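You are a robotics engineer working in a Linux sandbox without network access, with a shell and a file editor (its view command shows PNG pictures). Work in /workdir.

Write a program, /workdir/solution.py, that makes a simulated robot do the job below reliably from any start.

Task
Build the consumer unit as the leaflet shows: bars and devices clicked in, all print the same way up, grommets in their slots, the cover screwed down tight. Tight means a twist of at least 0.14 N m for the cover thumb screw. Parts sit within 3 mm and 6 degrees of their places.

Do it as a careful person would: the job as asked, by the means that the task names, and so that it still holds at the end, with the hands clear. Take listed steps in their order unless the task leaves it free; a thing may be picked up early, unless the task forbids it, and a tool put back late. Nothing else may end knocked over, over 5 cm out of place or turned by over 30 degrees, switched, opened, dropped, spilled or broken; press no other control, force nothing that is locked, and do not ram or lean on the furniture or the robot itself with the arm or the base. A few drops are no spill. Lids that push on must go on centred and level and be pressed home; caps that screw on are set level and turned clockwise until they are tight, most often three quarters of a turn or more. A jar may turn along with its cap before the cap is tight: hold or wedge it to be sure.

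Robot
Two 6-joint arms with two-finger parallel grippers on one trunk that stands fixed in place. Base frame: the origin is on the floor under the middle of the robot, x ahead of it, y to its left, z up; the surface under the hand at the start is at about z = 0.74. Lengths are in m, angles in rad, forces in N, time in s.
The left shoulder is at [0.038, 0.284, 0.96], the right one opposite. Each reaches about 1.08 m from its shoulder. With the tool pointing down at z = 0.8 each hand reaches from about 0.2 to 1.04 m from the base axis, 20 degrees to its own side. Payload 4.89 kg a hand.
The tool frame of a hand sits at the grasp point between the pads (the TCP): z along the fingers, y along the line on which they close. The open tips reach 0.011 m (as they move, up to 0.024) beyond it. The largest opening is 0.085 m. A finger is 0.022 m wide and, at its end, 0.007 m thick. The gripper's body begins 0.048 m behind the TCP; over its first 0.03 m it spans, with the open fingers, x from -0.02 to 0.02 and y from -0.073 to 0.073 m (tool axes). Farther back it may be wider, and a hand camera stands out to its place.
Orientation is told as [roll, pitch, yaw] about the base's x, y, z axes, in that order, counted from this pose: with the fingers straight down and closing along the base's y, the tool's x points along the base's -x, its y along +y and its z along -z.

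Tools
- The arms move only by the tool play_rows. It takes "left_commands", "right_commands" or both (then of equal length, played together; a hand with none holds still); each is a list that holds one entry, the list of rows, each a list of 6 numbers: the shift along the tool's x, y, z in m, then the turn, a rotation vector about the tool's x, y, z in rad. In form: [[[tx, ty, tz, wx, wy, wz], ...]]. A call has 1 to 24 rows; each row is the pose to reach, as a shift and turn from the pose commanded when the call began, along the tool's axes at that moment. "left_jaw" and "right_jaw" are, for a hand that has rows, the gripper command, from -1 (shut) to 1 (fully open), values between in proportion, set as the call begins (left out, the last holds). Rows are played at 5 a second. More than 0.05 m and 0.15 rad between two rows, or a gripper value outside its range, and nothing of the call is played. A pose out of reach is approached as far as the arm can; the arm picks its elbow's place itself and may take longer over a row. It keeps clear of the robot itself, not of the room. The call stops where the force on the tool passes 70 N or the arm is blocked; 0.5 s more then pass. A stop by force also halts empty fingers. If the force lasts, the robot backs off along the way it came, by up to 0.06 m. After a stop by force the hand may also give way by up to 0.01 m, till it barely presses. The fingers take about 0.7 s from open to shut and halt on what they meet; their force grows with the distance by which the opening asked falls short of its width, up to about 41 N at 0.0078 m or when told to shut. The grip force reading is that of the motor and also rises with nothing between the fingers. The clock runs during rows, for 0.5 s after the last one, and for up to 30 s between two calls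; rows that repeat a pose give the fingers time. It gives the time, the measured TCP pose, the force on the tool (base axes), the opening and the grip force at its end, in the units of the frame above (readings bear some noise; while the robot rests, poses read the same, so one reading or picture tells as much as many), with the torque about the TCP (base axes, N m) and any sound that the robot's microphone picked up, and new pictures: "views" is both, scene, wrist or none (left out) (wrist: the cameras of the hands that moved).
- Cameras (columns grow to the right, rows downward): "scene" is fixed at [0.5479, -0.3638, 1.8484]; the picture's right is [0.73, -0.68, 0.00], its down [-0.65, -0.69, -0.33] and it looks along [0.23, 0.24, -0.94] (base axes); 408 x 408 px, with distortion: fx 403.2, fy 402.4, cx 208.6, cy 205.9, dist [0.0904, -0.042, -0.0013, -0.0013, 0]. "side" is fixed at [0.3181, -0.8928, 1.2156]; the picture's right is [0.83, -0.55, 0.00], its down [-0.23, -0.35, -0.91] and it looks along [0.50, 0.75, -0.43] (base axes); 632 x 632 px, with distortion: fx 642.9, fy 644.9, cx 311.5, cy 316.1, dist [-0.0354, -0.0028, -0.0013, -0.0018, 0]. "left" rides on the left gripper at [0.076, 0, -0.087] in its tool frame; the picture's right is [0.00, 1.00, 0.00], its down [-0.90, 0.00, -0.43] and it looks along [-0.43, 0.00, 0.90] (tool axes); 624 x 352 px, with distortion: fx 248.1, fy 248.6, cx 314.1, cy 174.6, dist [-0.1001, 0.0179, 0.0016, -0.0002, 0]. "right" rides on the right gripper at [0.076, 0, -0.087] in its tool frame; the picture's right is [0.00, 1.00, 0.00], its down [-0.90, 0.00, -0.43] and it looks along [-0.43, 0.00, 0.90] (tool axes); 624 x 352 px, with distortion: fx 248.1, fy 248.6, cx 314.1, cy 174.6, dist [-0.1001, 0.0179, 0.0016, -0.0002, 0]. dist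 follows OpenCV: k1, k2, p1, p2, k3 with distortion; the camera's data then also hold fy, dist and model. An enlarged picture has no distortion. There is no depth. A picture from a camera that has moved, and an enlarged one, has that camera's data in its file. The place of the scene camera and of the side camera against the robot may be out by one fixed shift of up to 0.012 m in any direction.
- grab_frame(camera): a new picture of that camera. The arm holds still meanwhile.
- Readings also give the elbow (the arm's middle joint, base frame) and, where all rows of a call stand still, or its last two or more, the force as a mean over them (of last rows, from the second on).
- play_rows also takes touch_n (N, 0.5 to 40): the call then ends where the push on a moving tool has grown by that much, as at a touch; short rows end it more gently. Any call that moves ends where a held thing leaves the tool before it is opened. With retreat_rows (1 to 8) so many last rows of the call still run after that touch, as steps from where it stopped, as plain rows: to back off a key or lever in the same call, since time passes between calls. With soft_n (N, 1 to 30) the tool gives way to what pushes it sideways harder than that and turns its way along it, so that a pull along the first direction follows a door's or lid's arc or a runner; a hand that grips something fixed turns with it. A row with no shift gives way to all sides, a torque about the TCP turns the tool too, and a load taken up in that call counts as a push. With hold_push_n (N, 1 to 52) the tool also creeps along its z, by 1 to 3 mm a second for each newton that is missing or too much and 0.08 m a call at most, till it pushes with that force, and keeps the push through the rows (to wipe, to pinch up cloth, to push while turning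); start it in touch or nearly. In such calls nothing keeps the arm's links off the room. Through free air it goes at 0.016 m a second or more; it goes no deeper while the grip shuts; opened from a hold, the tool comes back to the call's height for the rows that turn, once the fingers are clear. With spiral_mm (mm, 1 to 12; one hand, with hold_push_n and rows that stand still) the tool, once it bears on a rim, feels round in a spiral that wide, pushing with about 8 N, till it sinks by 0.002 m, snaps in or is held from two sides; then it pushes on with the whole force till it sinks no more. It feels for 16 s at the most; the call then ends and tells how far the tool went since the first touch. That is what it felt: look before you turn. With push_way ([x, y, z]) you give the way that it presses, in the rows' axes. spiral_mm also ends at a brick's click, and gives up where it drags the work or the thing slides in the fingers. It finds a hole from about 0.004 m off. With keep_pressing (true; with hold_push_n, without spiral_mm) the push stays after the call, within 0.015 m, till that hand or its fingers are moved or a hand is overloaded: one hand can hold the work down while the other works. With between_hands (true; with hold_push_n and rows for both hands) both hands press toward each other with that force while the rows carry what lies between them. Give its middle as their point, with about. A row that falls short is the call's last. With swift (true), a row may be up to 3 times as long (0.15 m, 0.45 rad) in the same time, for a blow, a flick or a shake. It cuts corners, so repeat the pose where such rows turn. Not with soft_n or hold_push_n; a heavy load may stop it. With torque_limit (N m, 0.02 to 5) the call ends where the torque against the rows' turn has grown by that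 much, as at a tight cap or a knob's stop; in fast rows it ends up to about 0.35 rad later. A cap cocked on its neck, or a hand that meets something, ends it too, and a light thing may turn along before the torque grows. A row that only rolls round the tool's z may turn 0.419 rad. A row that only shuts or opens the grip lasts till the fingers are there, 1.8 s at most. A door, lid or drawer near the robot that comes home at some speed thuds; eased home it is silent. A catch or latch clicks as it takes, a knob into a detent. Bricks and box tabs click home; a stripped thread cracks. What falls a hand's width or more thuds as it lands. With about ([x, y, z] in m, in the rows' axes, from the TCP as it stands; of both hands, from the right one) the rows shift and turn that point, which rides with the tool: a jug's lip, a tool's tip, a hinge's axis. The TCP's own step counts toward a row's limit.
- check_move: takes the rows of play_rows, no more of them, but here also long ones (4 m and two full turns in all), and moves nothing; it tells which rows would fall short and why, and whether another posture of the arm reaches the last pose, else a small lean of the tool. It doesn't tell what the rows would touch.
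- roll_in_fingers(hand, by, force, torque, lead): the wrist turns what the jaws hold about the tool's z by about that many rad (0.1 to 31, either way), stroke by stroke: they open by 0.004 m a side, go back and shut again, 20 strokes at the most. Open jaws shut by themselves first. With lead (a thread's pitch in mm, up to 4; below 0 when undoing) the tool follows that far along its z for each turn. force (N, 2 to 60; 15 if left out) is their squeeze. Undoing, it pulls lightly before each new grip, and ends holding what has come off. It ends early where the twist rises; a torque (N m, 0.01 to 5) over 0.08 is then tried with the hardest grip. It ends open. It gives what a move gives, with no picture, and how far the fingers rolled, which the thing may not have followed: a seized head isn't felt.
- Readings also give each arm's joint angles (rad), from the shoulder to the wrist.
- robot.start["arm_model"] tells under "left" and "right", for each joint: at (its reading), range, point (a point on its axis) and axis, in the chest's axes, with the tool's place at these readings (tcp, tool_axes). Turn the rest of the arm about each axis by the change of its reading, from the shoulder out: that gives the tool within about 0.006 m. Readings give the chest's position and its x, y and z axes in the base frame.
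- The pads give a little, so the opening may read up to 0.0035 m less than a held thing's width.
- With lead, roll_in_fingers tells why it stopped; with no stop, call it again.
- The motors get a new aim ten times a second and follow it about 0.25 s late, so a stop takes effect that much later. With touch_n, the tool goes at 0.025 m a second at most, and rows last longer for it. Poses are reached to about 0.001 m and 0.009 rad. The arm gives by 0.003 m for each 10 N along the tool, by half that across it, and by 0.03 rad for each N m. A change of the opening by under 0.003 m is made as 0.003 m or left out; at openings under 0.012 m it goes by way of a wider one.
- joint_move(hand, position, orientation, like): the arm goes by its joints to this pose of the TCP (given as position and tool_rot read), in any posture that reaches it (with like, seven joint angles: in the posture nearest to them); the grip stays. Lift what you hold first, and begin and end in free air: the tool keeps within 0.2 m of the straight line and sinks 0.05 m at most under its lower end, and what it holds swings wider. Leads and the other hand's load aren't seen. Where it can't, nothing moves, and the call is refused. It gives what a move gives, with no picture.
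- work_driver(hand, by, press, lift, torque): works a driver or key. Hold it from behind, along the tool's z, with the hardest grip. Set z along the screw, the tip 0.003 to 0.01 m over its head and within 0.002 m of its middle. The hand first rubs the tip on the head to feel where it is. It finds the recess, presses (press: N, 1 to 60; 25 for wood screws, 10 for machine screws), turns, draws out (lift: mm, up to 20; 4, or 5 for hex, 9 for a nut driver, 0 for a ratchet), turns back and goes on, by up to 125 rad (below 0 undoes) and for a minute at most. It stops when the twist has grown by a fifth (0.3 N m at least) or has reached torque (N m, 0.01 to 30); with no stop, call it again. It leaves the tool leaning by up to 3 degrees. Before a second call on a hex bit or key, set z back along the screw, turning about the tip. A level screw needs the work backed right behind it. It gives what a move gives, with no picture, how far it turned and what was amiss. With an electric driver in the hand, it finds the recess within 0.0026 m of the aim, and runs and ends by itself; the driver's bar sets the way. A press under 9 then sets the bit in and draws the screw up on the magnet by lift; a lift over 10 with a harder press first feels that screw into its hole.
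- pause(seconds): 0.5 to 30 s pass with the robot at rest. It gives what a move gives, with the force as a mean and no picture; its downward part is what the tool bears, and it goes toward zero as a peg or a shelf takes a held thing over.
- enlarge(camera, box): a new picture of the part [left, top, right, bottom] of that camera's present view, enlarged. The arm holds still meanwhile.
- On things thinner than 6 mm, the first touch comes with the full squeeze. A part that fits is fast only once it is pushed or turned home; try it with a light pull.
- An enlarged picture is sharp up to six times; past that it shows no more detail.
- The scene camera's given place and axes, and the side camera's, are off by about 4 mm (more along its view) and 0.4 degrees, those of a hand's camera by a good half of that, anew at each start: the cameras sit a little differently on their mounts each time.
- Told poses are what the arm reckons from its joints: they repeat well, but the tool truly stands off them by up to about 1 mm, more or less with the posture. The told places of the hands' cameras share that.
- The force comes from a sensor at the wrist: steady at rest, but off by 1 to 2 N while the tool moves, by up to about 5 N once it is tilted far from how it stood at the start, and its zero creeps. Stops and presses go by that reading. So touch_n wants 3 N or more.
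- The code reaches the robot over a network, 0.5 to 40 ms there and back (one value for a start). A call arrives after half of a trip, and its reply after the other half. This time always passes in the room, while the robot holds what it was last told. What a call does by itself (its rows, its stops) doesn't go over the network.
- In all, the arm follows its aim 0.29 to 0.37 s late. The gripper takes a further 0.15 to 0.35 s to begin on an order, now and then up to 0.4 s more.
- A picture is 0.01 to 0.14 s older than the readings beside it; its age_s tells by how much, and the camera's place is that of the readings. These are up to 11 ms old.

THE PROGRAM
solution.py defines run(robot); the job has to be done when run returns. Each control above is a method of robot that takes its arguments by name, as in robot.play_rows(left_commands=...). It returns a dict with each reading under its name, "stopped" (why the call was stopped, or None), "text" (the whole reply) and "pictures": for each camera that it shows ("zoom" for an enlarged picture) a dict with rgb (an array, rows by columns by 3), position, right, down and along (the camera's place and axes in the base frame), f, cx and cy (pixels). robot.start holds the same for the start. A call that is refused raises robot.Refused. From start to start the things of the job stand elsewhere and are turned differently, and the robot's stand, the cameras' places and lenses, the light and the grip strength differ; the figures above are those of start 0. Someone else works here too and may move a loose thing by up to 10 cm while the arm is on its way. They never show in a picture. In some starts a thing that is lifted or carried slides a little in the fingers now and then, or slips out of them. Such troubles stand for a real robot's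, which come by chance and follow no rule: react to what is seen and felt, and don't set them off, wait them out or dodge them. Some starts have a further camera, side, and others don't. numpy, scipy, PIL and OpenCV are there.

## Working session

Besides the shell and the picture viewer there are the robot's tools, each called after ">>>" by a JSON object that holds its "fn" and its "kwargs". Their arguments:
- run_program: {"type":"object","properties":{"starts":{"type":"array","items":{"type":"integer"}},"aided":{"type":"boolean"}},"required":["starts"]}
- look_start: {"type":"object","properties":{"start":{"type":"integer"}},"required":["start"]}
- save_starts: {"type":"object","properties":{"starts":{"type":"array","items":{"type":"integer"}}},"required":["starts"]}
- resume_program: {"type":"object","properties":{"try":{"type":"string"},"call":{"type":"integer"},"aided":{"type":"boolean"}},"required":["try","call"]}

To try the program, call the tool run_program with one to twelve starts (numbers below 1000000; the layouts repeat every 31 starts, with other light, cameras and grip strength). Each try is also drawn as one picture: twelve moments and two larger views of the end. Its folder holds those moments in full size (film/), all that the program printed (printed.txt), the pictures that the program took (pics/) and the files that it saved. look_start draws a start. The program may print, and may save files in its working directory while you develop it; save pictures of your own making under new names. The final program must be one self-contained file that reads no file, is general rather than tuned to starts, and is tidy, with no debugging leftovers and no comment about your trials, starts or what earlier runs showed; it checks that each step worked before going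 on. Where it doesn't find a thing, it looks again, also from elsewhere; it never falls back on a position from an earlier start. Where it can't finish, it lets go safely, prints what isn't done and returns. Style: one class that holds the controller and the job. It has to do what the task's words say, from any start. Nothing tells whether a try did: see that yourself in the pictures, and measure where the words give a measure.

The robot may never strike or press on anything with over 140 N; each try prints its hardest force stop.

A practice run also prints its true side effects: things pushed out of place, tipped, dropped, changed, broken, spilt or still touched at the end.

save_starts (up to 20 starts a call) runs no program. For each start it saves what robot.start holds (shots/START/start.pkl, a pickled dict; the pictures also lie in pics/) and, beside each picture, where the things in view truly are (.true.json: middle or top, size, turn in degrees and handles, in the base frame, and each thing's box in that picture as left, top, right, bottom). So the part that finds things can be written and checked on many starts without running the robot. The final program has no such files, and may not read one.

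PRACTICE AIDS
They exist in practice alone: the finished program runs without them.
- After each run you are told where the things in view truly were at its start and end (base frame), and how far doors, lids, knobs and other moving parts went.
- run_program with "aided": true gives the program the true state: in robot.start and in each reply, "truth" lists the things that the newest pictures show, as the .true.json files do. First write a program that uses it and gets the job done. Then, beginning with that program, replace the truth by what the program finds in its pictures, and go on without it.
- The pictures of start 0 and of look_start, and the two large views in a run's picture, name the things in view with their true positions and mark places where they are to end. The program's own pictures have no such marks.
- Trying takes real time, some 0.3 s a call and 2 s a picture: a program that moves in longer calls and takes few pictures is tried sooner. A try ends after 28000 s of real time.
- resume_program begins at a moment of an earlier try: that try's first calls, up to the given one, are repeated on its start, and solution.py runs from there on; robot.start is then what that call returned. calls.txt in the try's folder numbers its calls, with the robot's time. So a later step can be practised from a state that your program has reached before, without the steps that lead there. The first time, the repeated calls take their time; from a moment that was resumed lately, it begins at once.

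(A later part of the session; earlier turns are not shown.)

```bash
cd /workdir && ls -la . src dev && cat src/a_geometry.py
```

```text
.:
total 68
drwxr-xr-x  9 agent agent  4096 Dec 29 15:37 .
drwxr-xr-x 22 root  root   4096 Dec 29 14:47 ..
drwxr-xr-x  2 agent agent  4096 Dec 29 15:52 dev
drwxr-xr-x  2 agent agent  4096 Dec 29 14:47 pics
drwxr-xr-x 23 agent agent  4096 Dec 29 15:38 runs
drwxr-xr-x 18 agent agent  4096 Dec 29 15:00 shots
-rw-r--r--  1 agent agent   639 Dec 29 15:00 show_true.py
-rw-r--r--  1 agent agent 21684 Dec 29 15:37 solution.py
drwxr-xr-x  2 agent agent  4096 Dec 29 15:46 src
drwxr-xr-x  3 agent agent  4096 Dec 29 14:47 start0
drwxr-xr-x  2 agent agent  4096 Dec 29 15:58 tmp

dev:
total 72
drwxr-xr-x 2 agent agent 4096 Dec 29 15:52 .
drwxr-xr-x 9 agent agent 4096 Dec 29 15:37 ..
-rw-r--r-- 1 agent agent  164 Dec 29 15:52 all_find.sh
-rw-r--r-- 1 agent agent 1272 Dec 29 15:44 data.py
-rw-r--r-- 1 agent agent 5449 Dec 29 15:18 dims.py
-rw-r--r-- 1 agent agent  507 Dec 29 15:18 dims2.py
-rw-r--r-- 1 agent agent 3420 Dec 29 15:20 dims3.py
-rw-r--r-- 1 agent agent 3002 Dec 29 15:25 exp_base.py
-rw-r--r-- 1 agent agent 1309 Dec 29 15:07 kin0.py
-rw-r--r-- 1 agent agent  377 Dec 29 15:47 lab.py
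-rw-r--r-- 1 agent agent 2366 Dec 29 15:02 lib0.py
-rw-r--r-- 1 agent agent 1629 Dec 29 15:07 lib1.py
-rw-r--r-- 1 agent agent  643 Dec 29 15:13 lib2.py
-rw-r--r-- 1 agent agent  756 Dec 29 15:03 mont.py
-rw-r--r-- 1 agent agent 1131 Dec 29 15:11 rect.py
-rw-r--r-- 1 agent agent 1538 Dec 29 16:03 t_find.py
-rw-r--r-- 1 agent agent 1454 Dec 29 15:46 vis.py

src:
total 56
drwxr-xr-x 2 agent agent  4096 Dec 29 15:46 .
drwxr-xr-x 9 agent agent  4096 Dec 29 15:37 ..
-rw-r--r-- 1 agent agent  6477 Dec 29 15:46 a_geometry.py
-rw-r--r-- 1 agent agent  8021 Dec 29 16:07 b_parts.py
-rw-r--r-- 1 agent agent  4016 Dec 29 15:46 c_arm.py
-rw-r--r-- 1 agent agent  9230 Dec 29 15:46 d_vision.py
-rw-r--r-- 1 agent agent 12481 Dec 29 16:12 e_finding.py
"""Builds the consumer unit of the leaflet with two arms and their hand cameras.

Every part has a small model of convex solids. The hand cameras survey the table, colour proposes
where each part lies, and a fit of the model's edges gives its pose. A planner finds a grip that
suits both the pick and the seat, by way of the table or the screw stand where a part has to be
turned or handed to the other arm. Parts are measured again in the fingers, pressed home and checked.
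"""
from functools import lru_cache
from itertools import combinations, product
from types import SimpleNamespace as Record

import cv2
import numpy as np
from scipy.spatial import ConvexHull, KDTree
from scipy.spatial.transform import Rotation

MM = 0.001
TABLE = 0.74
HANDS = ("left", "right")
SIDE = {"left": 1.0, "right": -1.0}
UP = np.array([0.0, 0.0, 1.0])
POINT_DOWN = np.diag([-1.0, 1.0, -1.0])


# ---------------------------------------------------------------- poses

def turn(axis, degrees):
    """Rotation matrix about the x, y or z axis."""
    return Rotation.from_euler(axis, degrees, degrees=True).as_matrix()


def pose(position=(0, 0, 0), rotation=np.eye(3)):
    out = np.eye(4)
    out[:3, :3], out[:3, 3] = rotation, position
    return out


def inverse(frame):
    return pose(-frame[:3, :3].T @ frame[:3, 3], frame[:3, :3].T)


def carried(frame, points):
    """Points of a frame, told in its parent frame."""
    return np.asarray(points) @ frame[:3, :3].T + frame[:3, 3]


def shifted(frame, step):
    return pose(frame[:3, 3] + step, frame[:3, :3])


def step_of(frame):
    """A pose as a shift and a rotation vector."""
    return np.r_[frame[:3, 3], Rotation.from_matrix(frame[:3, :3]).as_rotvec()]


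def pose_of(step):
    return pose(step[:3], Rotation.from_rotvec(step[3:]).as_matrix())


def gap(first, second):
    """Distance and angle between two poses."""
    step = step_of(inverse(first) @ second)
    return np.linalg.norm(step[:3]), np.linalg.norm(step[3:])


def unit(vector):
    return vector / np.maximum(np.linalg.norm(vector, axis=-1, keepdims=True), 1e-12)


# ---------------------------------------------------------------- solids (given in mm)

def solid(points, tone, smooth=False):
    points = np.array(points, float) * MM
    equations = ConvexHull(points).equations
    _, first = np.unique(equations.round(6) + 0.0, axis=0, return_index=True)
    return Record(points=points, planes=equations[first], tone=tone, smooth=smooth)


def box(x, y, z, tone):
    return solid(list(product(x, y, z)), tone)


def tapered(x, y, levels, tone):
    """Stacked rectangles (z, half x, half y) about one upright axis."""
    return solid([(x + i * a, y + j * b, z) for z, a, b in levels for i in (-1, 1) for j in (-1, 1)], tone)


def drum(x, y, levels, tone, sides=20):
    """Stacked circles (z, radius) about one upright axis."""
    angles = np.arange(sides) * 2 * np.pi / sides
    return solid([(x + r * np.cos(a), y + r * np.sin(a), z) for z, r in levels for a in angles], tone, True)


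def plane_stack(solids):
    most = max(len(s.planes) for s in solids)
    return np.array([s.planes[np.minimum(np.arange(most), len(s.planes) - 1)] for s in solids])


def inside(planes, points):
    """For each point and solid, whether the point lies in it."""
    return (np.einsum("spk,mk->msp", planes[..., :3], points) + planes[..., 3]).max(axis=2) < 0


def edge_samples(solids, spacing):
    """Points along the edges that can show: rows of place, direction, both face normals, roundness."""
    rows = []
    for index, s in enumerate(solids):
        touches = np.abs(s.points @ s.planes[:, :3].T + s.planes[:, 3]) < 1e-7
        for a, b in combinations(range(len(s.planes)), 2):
            ends = s.points[touches[:, a] & touches[:, b]]
            if len(ends) != 2:
                continue
            length = np.linalg.norm(ends[1] - ends[0])
            first, second = s.planes[a, :3], s.planes[b, :3]
            if length < (0.4 if s.smooth else 2.5) * MM:
                continue
            count = max(1, round(length / spacing))
            for t in (np.arange(count) + 0.5) / count:
                rows.append(np.r_[ends[0] + t * (ends[1] - ends[0]), (ends[1] - ends[0]) / length,
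                                  first, second, s.smooth and first @ second > 0.8, index])
    rows = np.array(rows)
    planes, tones = plane_stack(solids), np.array([s.tone for s in solids])
    own = rows[:, 13].astype(int)
    filled, alike = [], []
    for i, j in ((1, -1), (-1, 1), (1, 1)):
        hit = inside(planes, rows[:, :3] + 0.1 * MM * (i * rows[:, 6:9] + j * rows[:, 9:12]))
        filled.append(hit.any(axis=1))
        alike.append((hit & (tones == tones[own, None])).any(axis=1))
    count = np.sum(filled, axis=0)
    seam = (count == 1) & np.any(alike, axis=0)
    return rows[(count < 3) & ~seam]


def face_samples(solids, spacing):
    """Points on the bare faces, with their normals and tones."""
    rng = np.random.default_rng(0)
    points, normals, tones = [], [], []
    for s in solids:
        hull = ConvexHull(s.points)
        corners = s.points[hull.simplices]
        areas = np.linalg.norm(np.cross(corners[:, 1] - corners[:, 0], corners[:, 2] - corners[:, 0]), axis=1)
        chosen = rng.choice(len(areas), int(hull.area / spacing ** 2) + 1, p=areas / areas.sum())
        points.append(np.einsum("mc,mck->mk", rng.dirichlet(np.ones(3), len(chosen)), corners[chosen]))
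        normals.append(hull.equations[chosen, :3])
        tones += [s.tone] * len(chosen)
    points, normals = np.vstack(points), np.vstack(normals)
    bare = ~inside(plane_stack(solids), points + 0.1 * MM * normals).any(axis=1)
    return Record(points=points[bare], normals=normals[bare], tones=np.array(tones)[bare])


def shape(body, details=(), spacing=2.5):
    """A part's model. The body hides things and can be run into; the details only show."""
    solids = list(body) + list(details)
    lows = np.array([s.points.min(axis=0) for s in body])
    highs = np.array([s.points.max(axis=0) for s in body])
    low, high = lows.min(axis=0), highs.max(axis=0)
    return Record(body=body, planes=plane_stack(body), edges=edge_samples(solids, spacing * MM),
                  faces=face_samples(solids, 1.4 * spacing * MM), middles=(lows + highs) / 2,
                  halves=(highs - lows) / 2, corners=np.array(list(product(*zip(low, high)))),
                  centre=(low + high) / 2, radius=np.linalg.norm(high - low) / 2)
```

```bash
cd /workdir && cat src/b_parts.py src/c_arm.py
```

```text
# ---------------------------------------------------------------- the parts (mm)

HALF_TURN = pose(rotation=turn("z", 180))
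UPRIGHT = [np.eye(3)]
WAYS = [("isolator", -90), ("RCD", -54), ("red breaker", -27), ("yellow breaker", -9), ("blue breaker", 9),
        ("blue breaker", 27), ("green breaker", 45), ("green breaker", 63), ("blank", 81), ("blank", 99)]
POSTS = [(-112, -64), (112, 64)]


def case_shape():
    teeth = [(-135, -72.3), (-47.7, -12.3), (12.3, 47.7), (72.3, 135)]
    body = [box((-135, 135), (-90, 90), (0, 4), "neutral"), box((-135, 135), (87, 90), (0, 54), "white"),
            box((-135, 135), (-90, -87), (0, 30), "white"), box((-116, 116), (-17, 17), (4, 11.4), "pale")]
    body += [box((s * 132, s * 135), (-90, 90), (0, 54), "white") for s in (-1, 1)]
    body += [box(span, (-90, -87), (30, 54), "white") for span in teeth]
    body += [box((x - 31, x + 31), (51, 69), (4, 28), "dark") for x in (-50, 40)]
    body += [drum(x, y, [(4, 8), (54, 8)], "brass", 12) for x, y in POSTS]
    details = [drum(x, y, [(54, 3.7), (54.2, 3.7)], "dark", 12) for x, y in POSTS]
    details += [box((x - 7.5, x + 7.5), (-3, 3), (11.4, 11.6), "dark") for x in range(-100, 101, 25)]
    details += [box((-112, 112), (s * 20, s * 40), (4, 5.2), "dark") for s in (-1, 1)]
    return shape(body, details + [box((-108, 108), (-47, -41.5), (4, 4.3), "brass")], 5)


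def cover_shape():
    body = [box((-135, 135), (s * 23.2, s * 90), (8, 10.5), "white") for s in (-1, 1)]
    body += [box((s * 109.2, s * 135), (-23.2, 23.2), (8, 10.5), "white") for s in (-1, 1)]
    body += [box((-112.5, 112.5), (s * 23.2, s * 26.6), (10.5, 23), "white") for s in (-1, 1)]
    body += [box((s * 109.2, s * 112.5), (-23.2, 23.2), (10.5, 23), "white") for s in (-1, 1)]
    body += [box((s * 122, s * 130), (t * 77, t * 85), (0, 8), "white") for s in (-1, 1) for t in (-1, 1)]
    details = [drum(x, y, [(10.5, 3.3), (10.7, 3.3)], "dark", 12) for x, y in POSTS]
    details += [solid([(x, y, z) for x, y in ((-107.3, 43), (-73, 43), (-90.2, 73)) for z in (10.5, 10.7)], "yellow")]
    details += [box(span, (-37, -32), (10.5, 10.7), tone) for span, tone in (
        ((-108, -72), "dark"), ((-36, -18), "red"), ((0, 36), "blue"), ((36, 72), "green"))]
    return shape(body, details, 5)


def device_shape(half, tone, toggle):
    body = [tapered(0, 0, [(6.6, half - 1.6, 40), (9.3, half, 40), (46, half, 40)], tone),
            tapered(0, 0, [(46, half, 22.5), (64.6, half, 22.5), (66, half - 0.9, 21.1)], tone)]
    body += [tapered(0, y, [(0, half - 2.7, 9.8), (1.2, half - 1.5, 11), (6.6, half - 1.5, 11)], "white")
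             for y in (-29, 29)]
    if not toggle:
        return shape(body)
    profile = [(-11.5, 66), (-4.5, 66), (-16.2, 73.7), (-11.1, 73.7)]
    body.append(solid([(s * (half - 3), y, z) for s in (-1, 1) for y, z in profile], toggle))
    terminals = [drum(x, y, [(46, 3.8), (46.2, 3.8)], "pale", 10) for x in np.arange(8.75 - half, half, 18) for y in (-31, 31)]
    return shape(body, terminals + [box((1.3 - half, half - 1.3), (6.5, 17.6), (66, 66.2), "pale"),
                                    box((3 - half, half - 3), (-16, 1), (66, 66.2), "dark")])


def pinch(axis, width, middle, angles, depths, shifts=((0, 0, 0),)):
    """Grips that close along one axis of a part: (finger tips' place, tool axes, width).

    The fingers come from above at angle 0 and turn about the closing axis; their tips pass the middle by a depth.
    """
    level = {"x": turn("z", 90), "y": np.eye(3), "z": turn("x", 90)}[axis] @ POINT_DOWN
    turned = [turn(axis, angle) @ level @ turn("z", roll) for angle in angles for roll in (0, 180)]
    return [((np.add(middle, shift) + depth * axes[:, 2]) * MM, axes, width * MM)
            for axes in turned for depth in depths for shift in shifts]


def kind(model, pinches=(), rests=UPRIGHT, odd_rests=(), count=1, twins=1, handed=False):
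    """What is known of one sort of part.

    It rests on the table in one of its rests or, after a fall, in an odd one. Its twins are the turns about
    its z that leave it as it was; a handed part only looks much the same after half a turn.
    """
    def on_table(rest):
        return pose((0, 0, TABLE - min((s.points @ rest[2]).min() for s in model.body)), rest)

    return Record(model=model, pinches=pinches, count=count, handed=handed,
                  rests=[on_table(rest) for rest in rests], odd_rests=[on_table(rest) for rest in odd_rests],
                  twins=np.array([pose(rotation=turn("z", 360 * k / twins)) for k in range(twins)]))


def device_kind(ways, tone, toggle, count=1):
    half, around = 9 * ways - 0.25, range(0, 360, 15)
    shifts = [(x * ways, 0, 0) for x in (-4.5, -3, -1.5, 0, 1.5, 3, 4.5)]
    grips = pinch("y", 45, (0, 0, 57), range(-75, 76, 15), (2, 4.5, 7, 9, 12), shifts)
    grips += pinch("x", 2 * half, (0, 0, 38), around, (-14, -6, 2))
    grips += pinch("z", 46, (0, 0, 23), around, (4, 8), [(0, -31, 0), (0, 31, 0)])
    grips += pinch("z", 59.4, (0, 6, 36.3), around, (3, 6, 10))
    return kind(device_shape(half, tone, toggle), grips, UPRIGHT + [turn("y", 90), turn("y", -90)],
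                [turn("x", 90), turn("x", -90)], count, 1 if toggle else 2, bool(toggle))


def bar_kind(tone):
    model = shape([tapered(0, 0, [(0, 27, 6), (1, 28, 7), (21, 28, 7)], tone),
                   box((-25, 25), (-3.4, 3.4), (21, 24.6), "brass")], spacing=2)
    shifts = [(0, y, z) for y in (-3, 0, 3) for z in (0, 4)]
    grips = pinch("x", 56, (0, 0, 13), range(0, 360, 15), (-1, 2, 4.5, 7), shifts)
    grips += pinch("y", 14, (0, 0, 13), range(0, 360, 15), (-2, 1, 4))
    grips += pinch("z", 24.6, (0, 0, 12.3), range(0, 360, 15), (-2, 1, 4))
    return kind(model, grips, UPRIGHT + [turn("x", 90)], [turn("x", 180), turn("y", 90)], twins=2)


def grommet_kind():
    model = shape([box((-16, 16), (s * 2.1, s * 6.1), (0, 28), "dark") for s in (-1, 1)]
                  + [box((-11.7, 11.7), (-2.1, 2.1), (4, 28), "dark")], spacing=2)
    grips = pinch("y", 12.4, (0, 0, 16), range(0, 360, 15), (-3, 1, 5))
    grips += pinch("x", 32, (0, 0, 16), range(0, 360, 15), (-6, -3, 0, 4), [(0, y, z) for y in (-3, 0, 3) for z in (0, 6)])
    return kind(model, grips, UPRIGHT, [turn("x", 90), turn("x", 180), turn("y", 90)], count=3, twins=2)


def screw_kind():
    model = shape([drum(0, 0, [(0, 10), (12, 10)], "knurled"), drum(0, 0, [(-14, 2.2), (0, 2.2)], "pale", 8)], spacing=1.5)
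    grips = pinch("y", 20, (0, 0, 6), range(0, 181, 15), (0, 2, 4))
    return kind(model, grips, [turn("y", 90)], [turn("y", 180)], count=2, twins=24)


def stand_shape():
    marks = [drum(s * x, 0, [(18, 3.6), (18.2, 3.6)], tone, 12) for s in (-1, 1) for x, tone in ((25, "dark"), (44, "pale"))]
    return shape([box((-51, 51), (-14, 14), (0, 18), "light")], marks, 2)


def wall_grips():
    tilts, depth = range(-45, 46, 15), (4,)
    return (pinch("y", 3, (0, 0, 44), tilts, depth, [(x, y, 0) for x in (-112, -90, -30, 30, 90, 112) for y in (-88.5, 88.5)])
            + pinch("x", 3, (0, 0, 44), tilts, depth, [(x, y, 0) for x in (-133.5, 133.5) for y in range(-68, 69, 34)]))


KINDS = {
    "leaflet": kind(shape([box((-210, 210), (0, 3), (0, 302), "pale")], spacing=12), rests=[turn("x", -24.3)]),
    "case": kind(case_shape(), wall_grips(), handed=True),
    "cover": kind(cover_shape(), pinch("y", 53.3, (0, 0, 18), range(-45, 46, 15), (-1, 1.5, 4, 6),
                                       [(x, 0, 0) for x in (-15, 0, 15)]), handed=True),
    "isolator": device_kind(2, "dark", "red"),
    "RCD": device_kind(2, "white", "dark"),
    "red breaker": device_kind(1, "red", "dark"),
    "yellow breaker": device_kind(1, "yellow", "dark"),
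    "blue breaker": device_kind(1, "blue", "dark", 2),
    "green breaker": device_kind(1, "green", "dark", 2),
    "blank": device_kind(1, "grey", None, 2),
    "blue bar": bar_kind("blue"),
    "green bar": bar_kind("green"),
    "stand": kind(stand_shape(), twins=2),
    "grommet": grommet_kind(),
    "screw": screw_kind(),
}
# ---------------------------------------------------------------- arm and gripper

UPPER_ARM, FOREARM, ARM_OFFSET, WRIST_LINK, TOOL_LENGTH = 0.425, 0.392, 0.134, 0.100, 0.242
JOINT_LOW = np.array([-2.9, -1.6, 0.22, -1.1, 0.25, -2.98])
JOINT_HIGH = np.array([2.9, 1.9, 2.6, 4.7, 2.89, 2.98])
OPEN = 0.085
CAMERA = pose((0.076, 0, -0.087), turn("y", -25.45) @ turn("z", 90))


def arm_base(hand):
    return np.array([0.06, SIDE[hand] * 0.42, 0.96])


def arm_chain(hand, joints):
    """The tool's pose, and the places of elbow, forearm end, first and second wrist joint."""
    side = SIDE[hand]
    heading, shoulder, elbow, wrist, lean, roll = joints
    swing = Rotation.from_euler("z", -side * heading).as_matrix()
    pitch = shoulder + elbow - wrist
    first = UPPER_ARM * np.array([np.sin(shoulder), 0, np.cos(shoulder)])
    second = first + FOREARM * np.array([np.sin(shoulder + elbow), 0, np.cos(shoulder + elbow)])
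    third = second - [0, side * ARM_OFFSET, 0]
    fourth = third + WRIST_LINK * np.array([np.cos(pitch), 0, -np.sin(pitch)])
    places = carried(pose(arm_base(hand), swing), [first, second, third, fourth])
    axes = swing @ Rotation.from_euler("YXZ", [pitch, side * (lean - np.pi / 2), side * roll]).as_matrix() @ POINT_DOWN
    return pose(places[3] + TOOL_LENGTH * axes[:, 2], axes), places


def arm_joints(hand, tools):
    """Joint angles (elbow up) for one tool pose or a stack of them, and which are within reach."""
    side, axes = SIDE[hand], tools[..., :3, :3] @ POINT_DOWN
    wrist = tools[..., :3, 3] - TOOL_LENGTH * tools[..., :3, 2] - arm_base(hand)
    radius = np.maximum(np.hypot(wrist[..., 0], wrist[..., 1]), ARM_OFFSET + 1e-6)
    heading = np.arctan2(wrist[..., 1], wrist[..., 0]) + side * np.arcsin(ARM_OFFSET / radius)
    cos, sin = np.cos(heading)[..., None], np.sin(heading)[..., None]
    outward, sideways = cos * axes[..., 0, :] + sin * axes[..., 1, :], cos * axes[..., 1, :] - sin * axes[..., 0, :]
    pitch = np.arctan2(outward[..., 2], axes[..., 2, 2])
    far = np.sqrt(radius ** 2 - ARM_OFFSET ** 2) - WRIST_LINK * np.cos(pitch)
    high = wrist[..., 2] + WRIST_LINK * np.sin(pitch)
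    elbow = np.arccos(np.clip((far ** 2 + high ** 2 - UPPER_ARM ** 2 - FOREARM ** 2) / (2 * UPPER_ARM * FOREARM), -1, 1))
    shoulder = np.arctan2(far, high) - np.arctan2(FOREARM * np.sin(elbow), UPPER_ARM + FOREARM * np.cos(elbow))
    joints = np.stack([-side * heading, shoulder, elbow, shoulder + elbow - pitch,
                       np.pi / 2 - side * np.arcsin(np.clip(sideways[..., 2], -1, 1)),
                       side * np.arctan2(sideways[..., 0], sideways[..., 1])], axis=-1)
    return joints, ((joints > JOINT_LOW) & (joints < JOINT_HIGH)).all(axis=-1)


def tip_reach(width):
    """How far the finger tips stand beyond the tool's origin at this opening."""
    return np.sqrt(0.0575 ** 2 - (0.037 - (OPEN - width) / 2) ** 2) - 0.033


def finger_solids(opening, grow=0.0):
    """Pad, knuckle and links of both fingers at an opening in mm."""
    tip, inner, solids = tip_reach(opening * MM) / MM, opening / 2, []
    for side in (-1, 1):
        for levels in (((tip + grow, 8.5, inner, inner + 7), (tip - 4, 11, inner, inner + 7.5),
                        (tip - 38, 11, inner, inner + 14)),
                       ((tip - 30, 14, inner + 7, inner + 14), (tip - 39, 19.5, inner + 1, inner + 20),
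                        (tip - 48, 19.5, inner, inner + 32), (-78, 19.5, 7, 69), (-95, 19.5, 7, 69))):
            solids.append(solid([(i * (half + grow), side * y, z) for z, half, near, far in levels
                                 for i in (-1, 1) for y in (near - grow / 2, far + grow)], "dark"))
    return solids


@lru_cache(maxsize=None)
def hand_outline(opening):
    """What the gripper hides from its camera, at an opening in mm."""
    solids = finger_solids(opening, grow=1.5) + [box((-22, 22), (-45, 45), (-100, -56), "dark")]
    return Record(body=solids, planes=plane_stack(solids), centre=np.array([0, 0, -0.04]), radius=0.11)
```

```bash
cd /workdir && cat src/d_vision.py
```

```text
# ---------------------------------------------------------------- pictures

def project(view, points):
    """Pixels and depths of base-frame points."""
    local = carried(inverse(view.pose), points)
    return local[:, :2] / np.maximum(local[:, 2:], 1e-3) * view.focal + view.centre, local[:, 2]


def in_frame(view, pixels, depth, margin):
    size = np.array(view.image.shape[1::-1])
    return (depth > 0.03) & (pixels >= margin).all(axis=1) & (pixels <= size - 1 - margin).all(axis=1)


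def sample(image, pixels):
    pixels = np.asarray(pixels, np.float32)
    return cv2.remap(image, pixels[..., 0], pixels[..., 1], cv2.INTER_LINEAR, borderMode=cv2.BORDER_REPLICATE)


def hidden(points, eye, things):
    """Which points one of the things (model, pose) hides from the eye."""
    out = np.zeros(len(points), bool)
    rays = unit(eye - points)
    for model, frame in things:
        offset = carried(frame, model.centre) - points
        along = np.maximum((offset * rays).sum(axis=1), 0)
        near = np.flatnonzero(~out & (np.linalg.norm(offset - along[:, None] * rays, axis=1) < model.radius))
        if len(near):
            normals = model.planes[..., :3].reshape(-1, 3).T
            size = (len(near),) + model.planes.shape[:2]
            height = (carried(inverse(frame), points[near]) @ normals).reshape(size) + model.planes[..., 3]
            slope = (rays[near] @ frame[:3, :3] @ normals).reshape(size)
            slope[np.abs(slope) < 1e-9] = 1e-9
            cut = -(height + 0.08 * MM) / slope
            enter = np.where(slope < 0, cut, 0).max(axis=2).clip(0)
            leave = np.where(slope > 0, cut, np.inf).min(axis=2)
            out[near] = (leave > enter).any(axis=1)
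    return out


def visible_edges(view, model, frame, things):
    """The model's edge samples that this view shows."""
    edges = model.edges
    points, eye = carried(frame, edges[:, :3]), view.pose[:3, 3]
    rays = unit(eye - points) @ frame[:3, :3]
    first, second = (rays * edges[:, 6:9]).sum(axis=1), (rays * edges[:, 9:12]).sum(axis=1)
    keep = in_frame(view, *project(view, points), 4) & (np.maximum(first, second) > 0)
    keep &= ((edges[:, 12] == 0) | (first * second < 0)) & (np.abs((rays * edges[:, 3:6]).sum(axis=1)) < 0.95)
    others = [thing for thing in things if thing[0] is not model or not np.array_equal(thing[1], frame)]
    keep[keep] = ~hidden(points[keep], eye, [(model, frame)] + view.blinds + others)
    return edges[keep]


def edge_lines(view, frame, edges):
    """Places, pixels, pixel normals and pixels per metre of edge samples."""
    points = carried(frame, edges[:, :3])
    pixels, depth = project(view, points)
    along = unit(project(view, points + 0.2 * MM * edges[:, 3:6] @ frame[:3, :3].T)[0] - pixels)
    return points, pixels, along[:, ::-1] * [1, -1], view.focal / depth


def edge_contrast(view, pixels, normals, offsets):
    """How clear an edge lies across each normal at these pixel offsets: 1 is about the least that counts."""
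    along = normals[:, ::-1] * [-1, 1]
    offsets = np.r_[offsets[0] - 1, offsets, offsets[-1] + 1]
    line = pixels[:, None] + offsets[None, :, None] * normals[:, None]
    strips = [sample(view.image, line + k * along[:, None]) for k in (-2, 0, 2)]
    mean = sum(strips) / 3
    across = np.linalg.norm(mean[:, 2:] - mean[:, :-2], axis=2)
    lengthwise = np.linalg.norm(strips[2] - strips[0], axis=2)[:, 1:-1] / 2
    return across, np.maximum(across - lengthwise, 0) / (5 + 0.09 * mean[:, 1:-1].mean(axis=2))


def match_edges(view, pixels, normals, reach):
    """Offset in pixels to the nearest clear edge along each normal, and a weight for it."""
    span = int(np.ceil(reach)) + 1
    offsets = np.arange(-span, span + 1.0)
    across, contrast = edge_contrast(view, pixels, normals, offsets)
    before, here, after = across[:, :-2], across[:, 1:-1], across[:, 2:]
    worth = np.where((here >= before) & (here > after), np.tanh(contrast[:, 1:-1] / 2.5), 0)
    best = (worth * np.exp(-0.5 * (offsets[1:-1] / (0.6 * reach)) ** 2)).argmax(axis=1)
    pick = np.arange(len(best)), best
    bend = np.minimum(before[pick] - 2 * here[pick] + after[pick], -1e-6)
    fine = np.clip(0.5 * (before[pick] - after[pick]) / bend, -0.5, 0.5)
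    return offsets[1:-1][best] + fine, np.clip(3 * worth[pick] - 0.5, 0, 1)


def edge_equations(view, frame, edges, reach):
    """Weighted linear equations for a base-frame shift of each edge sample (reach in metres)."""
    points, pixels, normals, scale = edge_lines(view, frame, edges)
    reach = max(1.5, reach * np.median(scale))
    offset, weight = match_edges(view, pixels, normals, reach)
    slopes = np.stack([((project(view, points + 1e-4 * axis)[0] - pixels) * normals).sum(axis=1) / 1e-4
                       for axis in np.eye(3)], axis=1)
    weight = np.sqrt(weight / (1 + (offset / (0.4 * reach)) ** 2)) / (0.6 + 0.3 * reach)
    return points, slopes * weight[:, None], offset * weight


def twist_columns(frame, points, slopes):
    """Slopes against a shift and turn of the frame, in its own axes."""
    return np.hstack([slopes @ frame[:3, :3], np.cross(points - frame[:3, 3], slopes) @ frame[:3, :3]])


def fit(members, frame, views, things, freedom, reaches=(4, 3, 2, 1.2, 0.7, 0.5)):
    """Fit the pose of a rigid group (model, pose in the group) to the edges in the views.

    freedom is (axes, spreads): how far the group may shift along and turn about these axes.
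    """
    axes, spreads = freedom
    centre = members[0][0].centre
    pivot = pose(carried(frame, centre), axes)
    held, step = inverse(pivot) @ frame, np.zeros(6)
    for reach in reaches:
        placed = [(model, frame @ offset) for model, offset in members]
        seen = [(view, offset, visible_edges(view, model, frame @ offset, things + placed))
                for view in views for model, offset in members]
        for _ in range(2):
            rows, values = [np.diag(1 / spreads)], [-step / spreads]
            for view, offset, edges in seen:
                if len(edges) >= 6:
                    points, slopes, offsets = edge_equations(view, frame @ offset, edges, reach * MM)
                    rows.append(twist_columns(pose(carried(frame, centre), axes), points, slopes) / 3)
                    values.append(offsets / 3)
            step += np.linalg.lstsq(np.vstack(rows), np.concatenate(values), rcond=None)[0]
            frame = pivot @ pose_of(step) @ held
    return frame


def calibrate(parts, views, mounts, reaches):
    """Fit how the cameras sit on the hands together with the places of the parts on the table."""
    first_view, first_part = 6 * len(HANDS), 6 * len(HANDS) + 3 * len(views)
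    spreads = np.r_[np.tile([3 * MM] * 3 + [0.005] * 3, len(HANDS)), np.full(3 * len(views), 0.3 * MM),
                    np.tile([0.01, 0.01, 0.2], len(parts))]
    state = np.r_[np.concatenate([step_of(mounts[hand]) for hand in HANDS]), np.zeros(len(spreads) - first_view)]
    for reach in reaches:
        normal, right = np.diag(spreads ** -2), -state / spreads ** 2
        things = outlines(parts)
        for (v, view), (p, part) in product(enumerate(views), enumerate(parts)):
            edges = visible_edges(view, part.kind.model, part.frame, things)
            if len(edges) >= 6:
                points, slopes, offsets = edge_equations(view, part.frame, edges, reach * MM)
                rows = np.hstack([-twist_columns(view.pose, points, slopes), -slopes,
                                  twist_columns(pose(part.frame[:3, 3]), points, slopes)[:, [0, 1, 5]]]) / 2
                columns = np.r_[6 * HANDS.index(view.hand) + np.arange(6), first_view + 3 * v + np.arange(3),
                                first_part + 3 * p + np.arange(3)]
                normal[np.ix_(columns, columns)] += rows.T @ rows
                right[columns] += rows.T @ offsets / 2
        change = np.linalg.solve(normal, right)
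        state[:first_part] += change[:first_part]
        mounts.update({hand: pose_of(step) for hand, step in zip(HANDS, state[:first_view].reshape(-1, 6))})
        for view, slip in zip(views, state[first_view:first_part].reshape(-1, 3)):
            view.pose = shifted(view.told @ mounts[view.hand], slip)
        for part, (x, y, yaw) in zip(parts, change[first_part:].reshape(-1, 3)):
            part.frame = pose(part.frame[:3, 3] + [x, y, 0], turn("z", np.degrees(yaw)) @ part.frame[:3, :3])


def outlines(parts):
    return [(part.kind.model, part.frame) for part in parts]


def edge_support(model, frame, views, things):
    """For each visible sample of the model's outline, how well an edge of the picture bears it out."""
    hits = [np.zeros(0)]
    for view in views:
        edges = visible_edges(view, model, frame, things)
        rays = carried(inverse(frame), view.pose[:3, 3]) - edges[:, :3]
        edges = edges[(rays * edges[:, 6:9]).sum(axis=1) * (rays * edges[:, 9:12]).sum(axis=1) < 0]
        if len(edges) >= 6:
            _, pixels, normals, scale = edge_lines(view, frame, edges)
            offset, weight = match_edges(view, pixels, normals, 3.0)
            hits.append(weight * np.exp(-0.5 * (offset / np.maximum(1.2, 0.7 * MM * scale)) ** 2))
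    return np.concatenate(hits)
```

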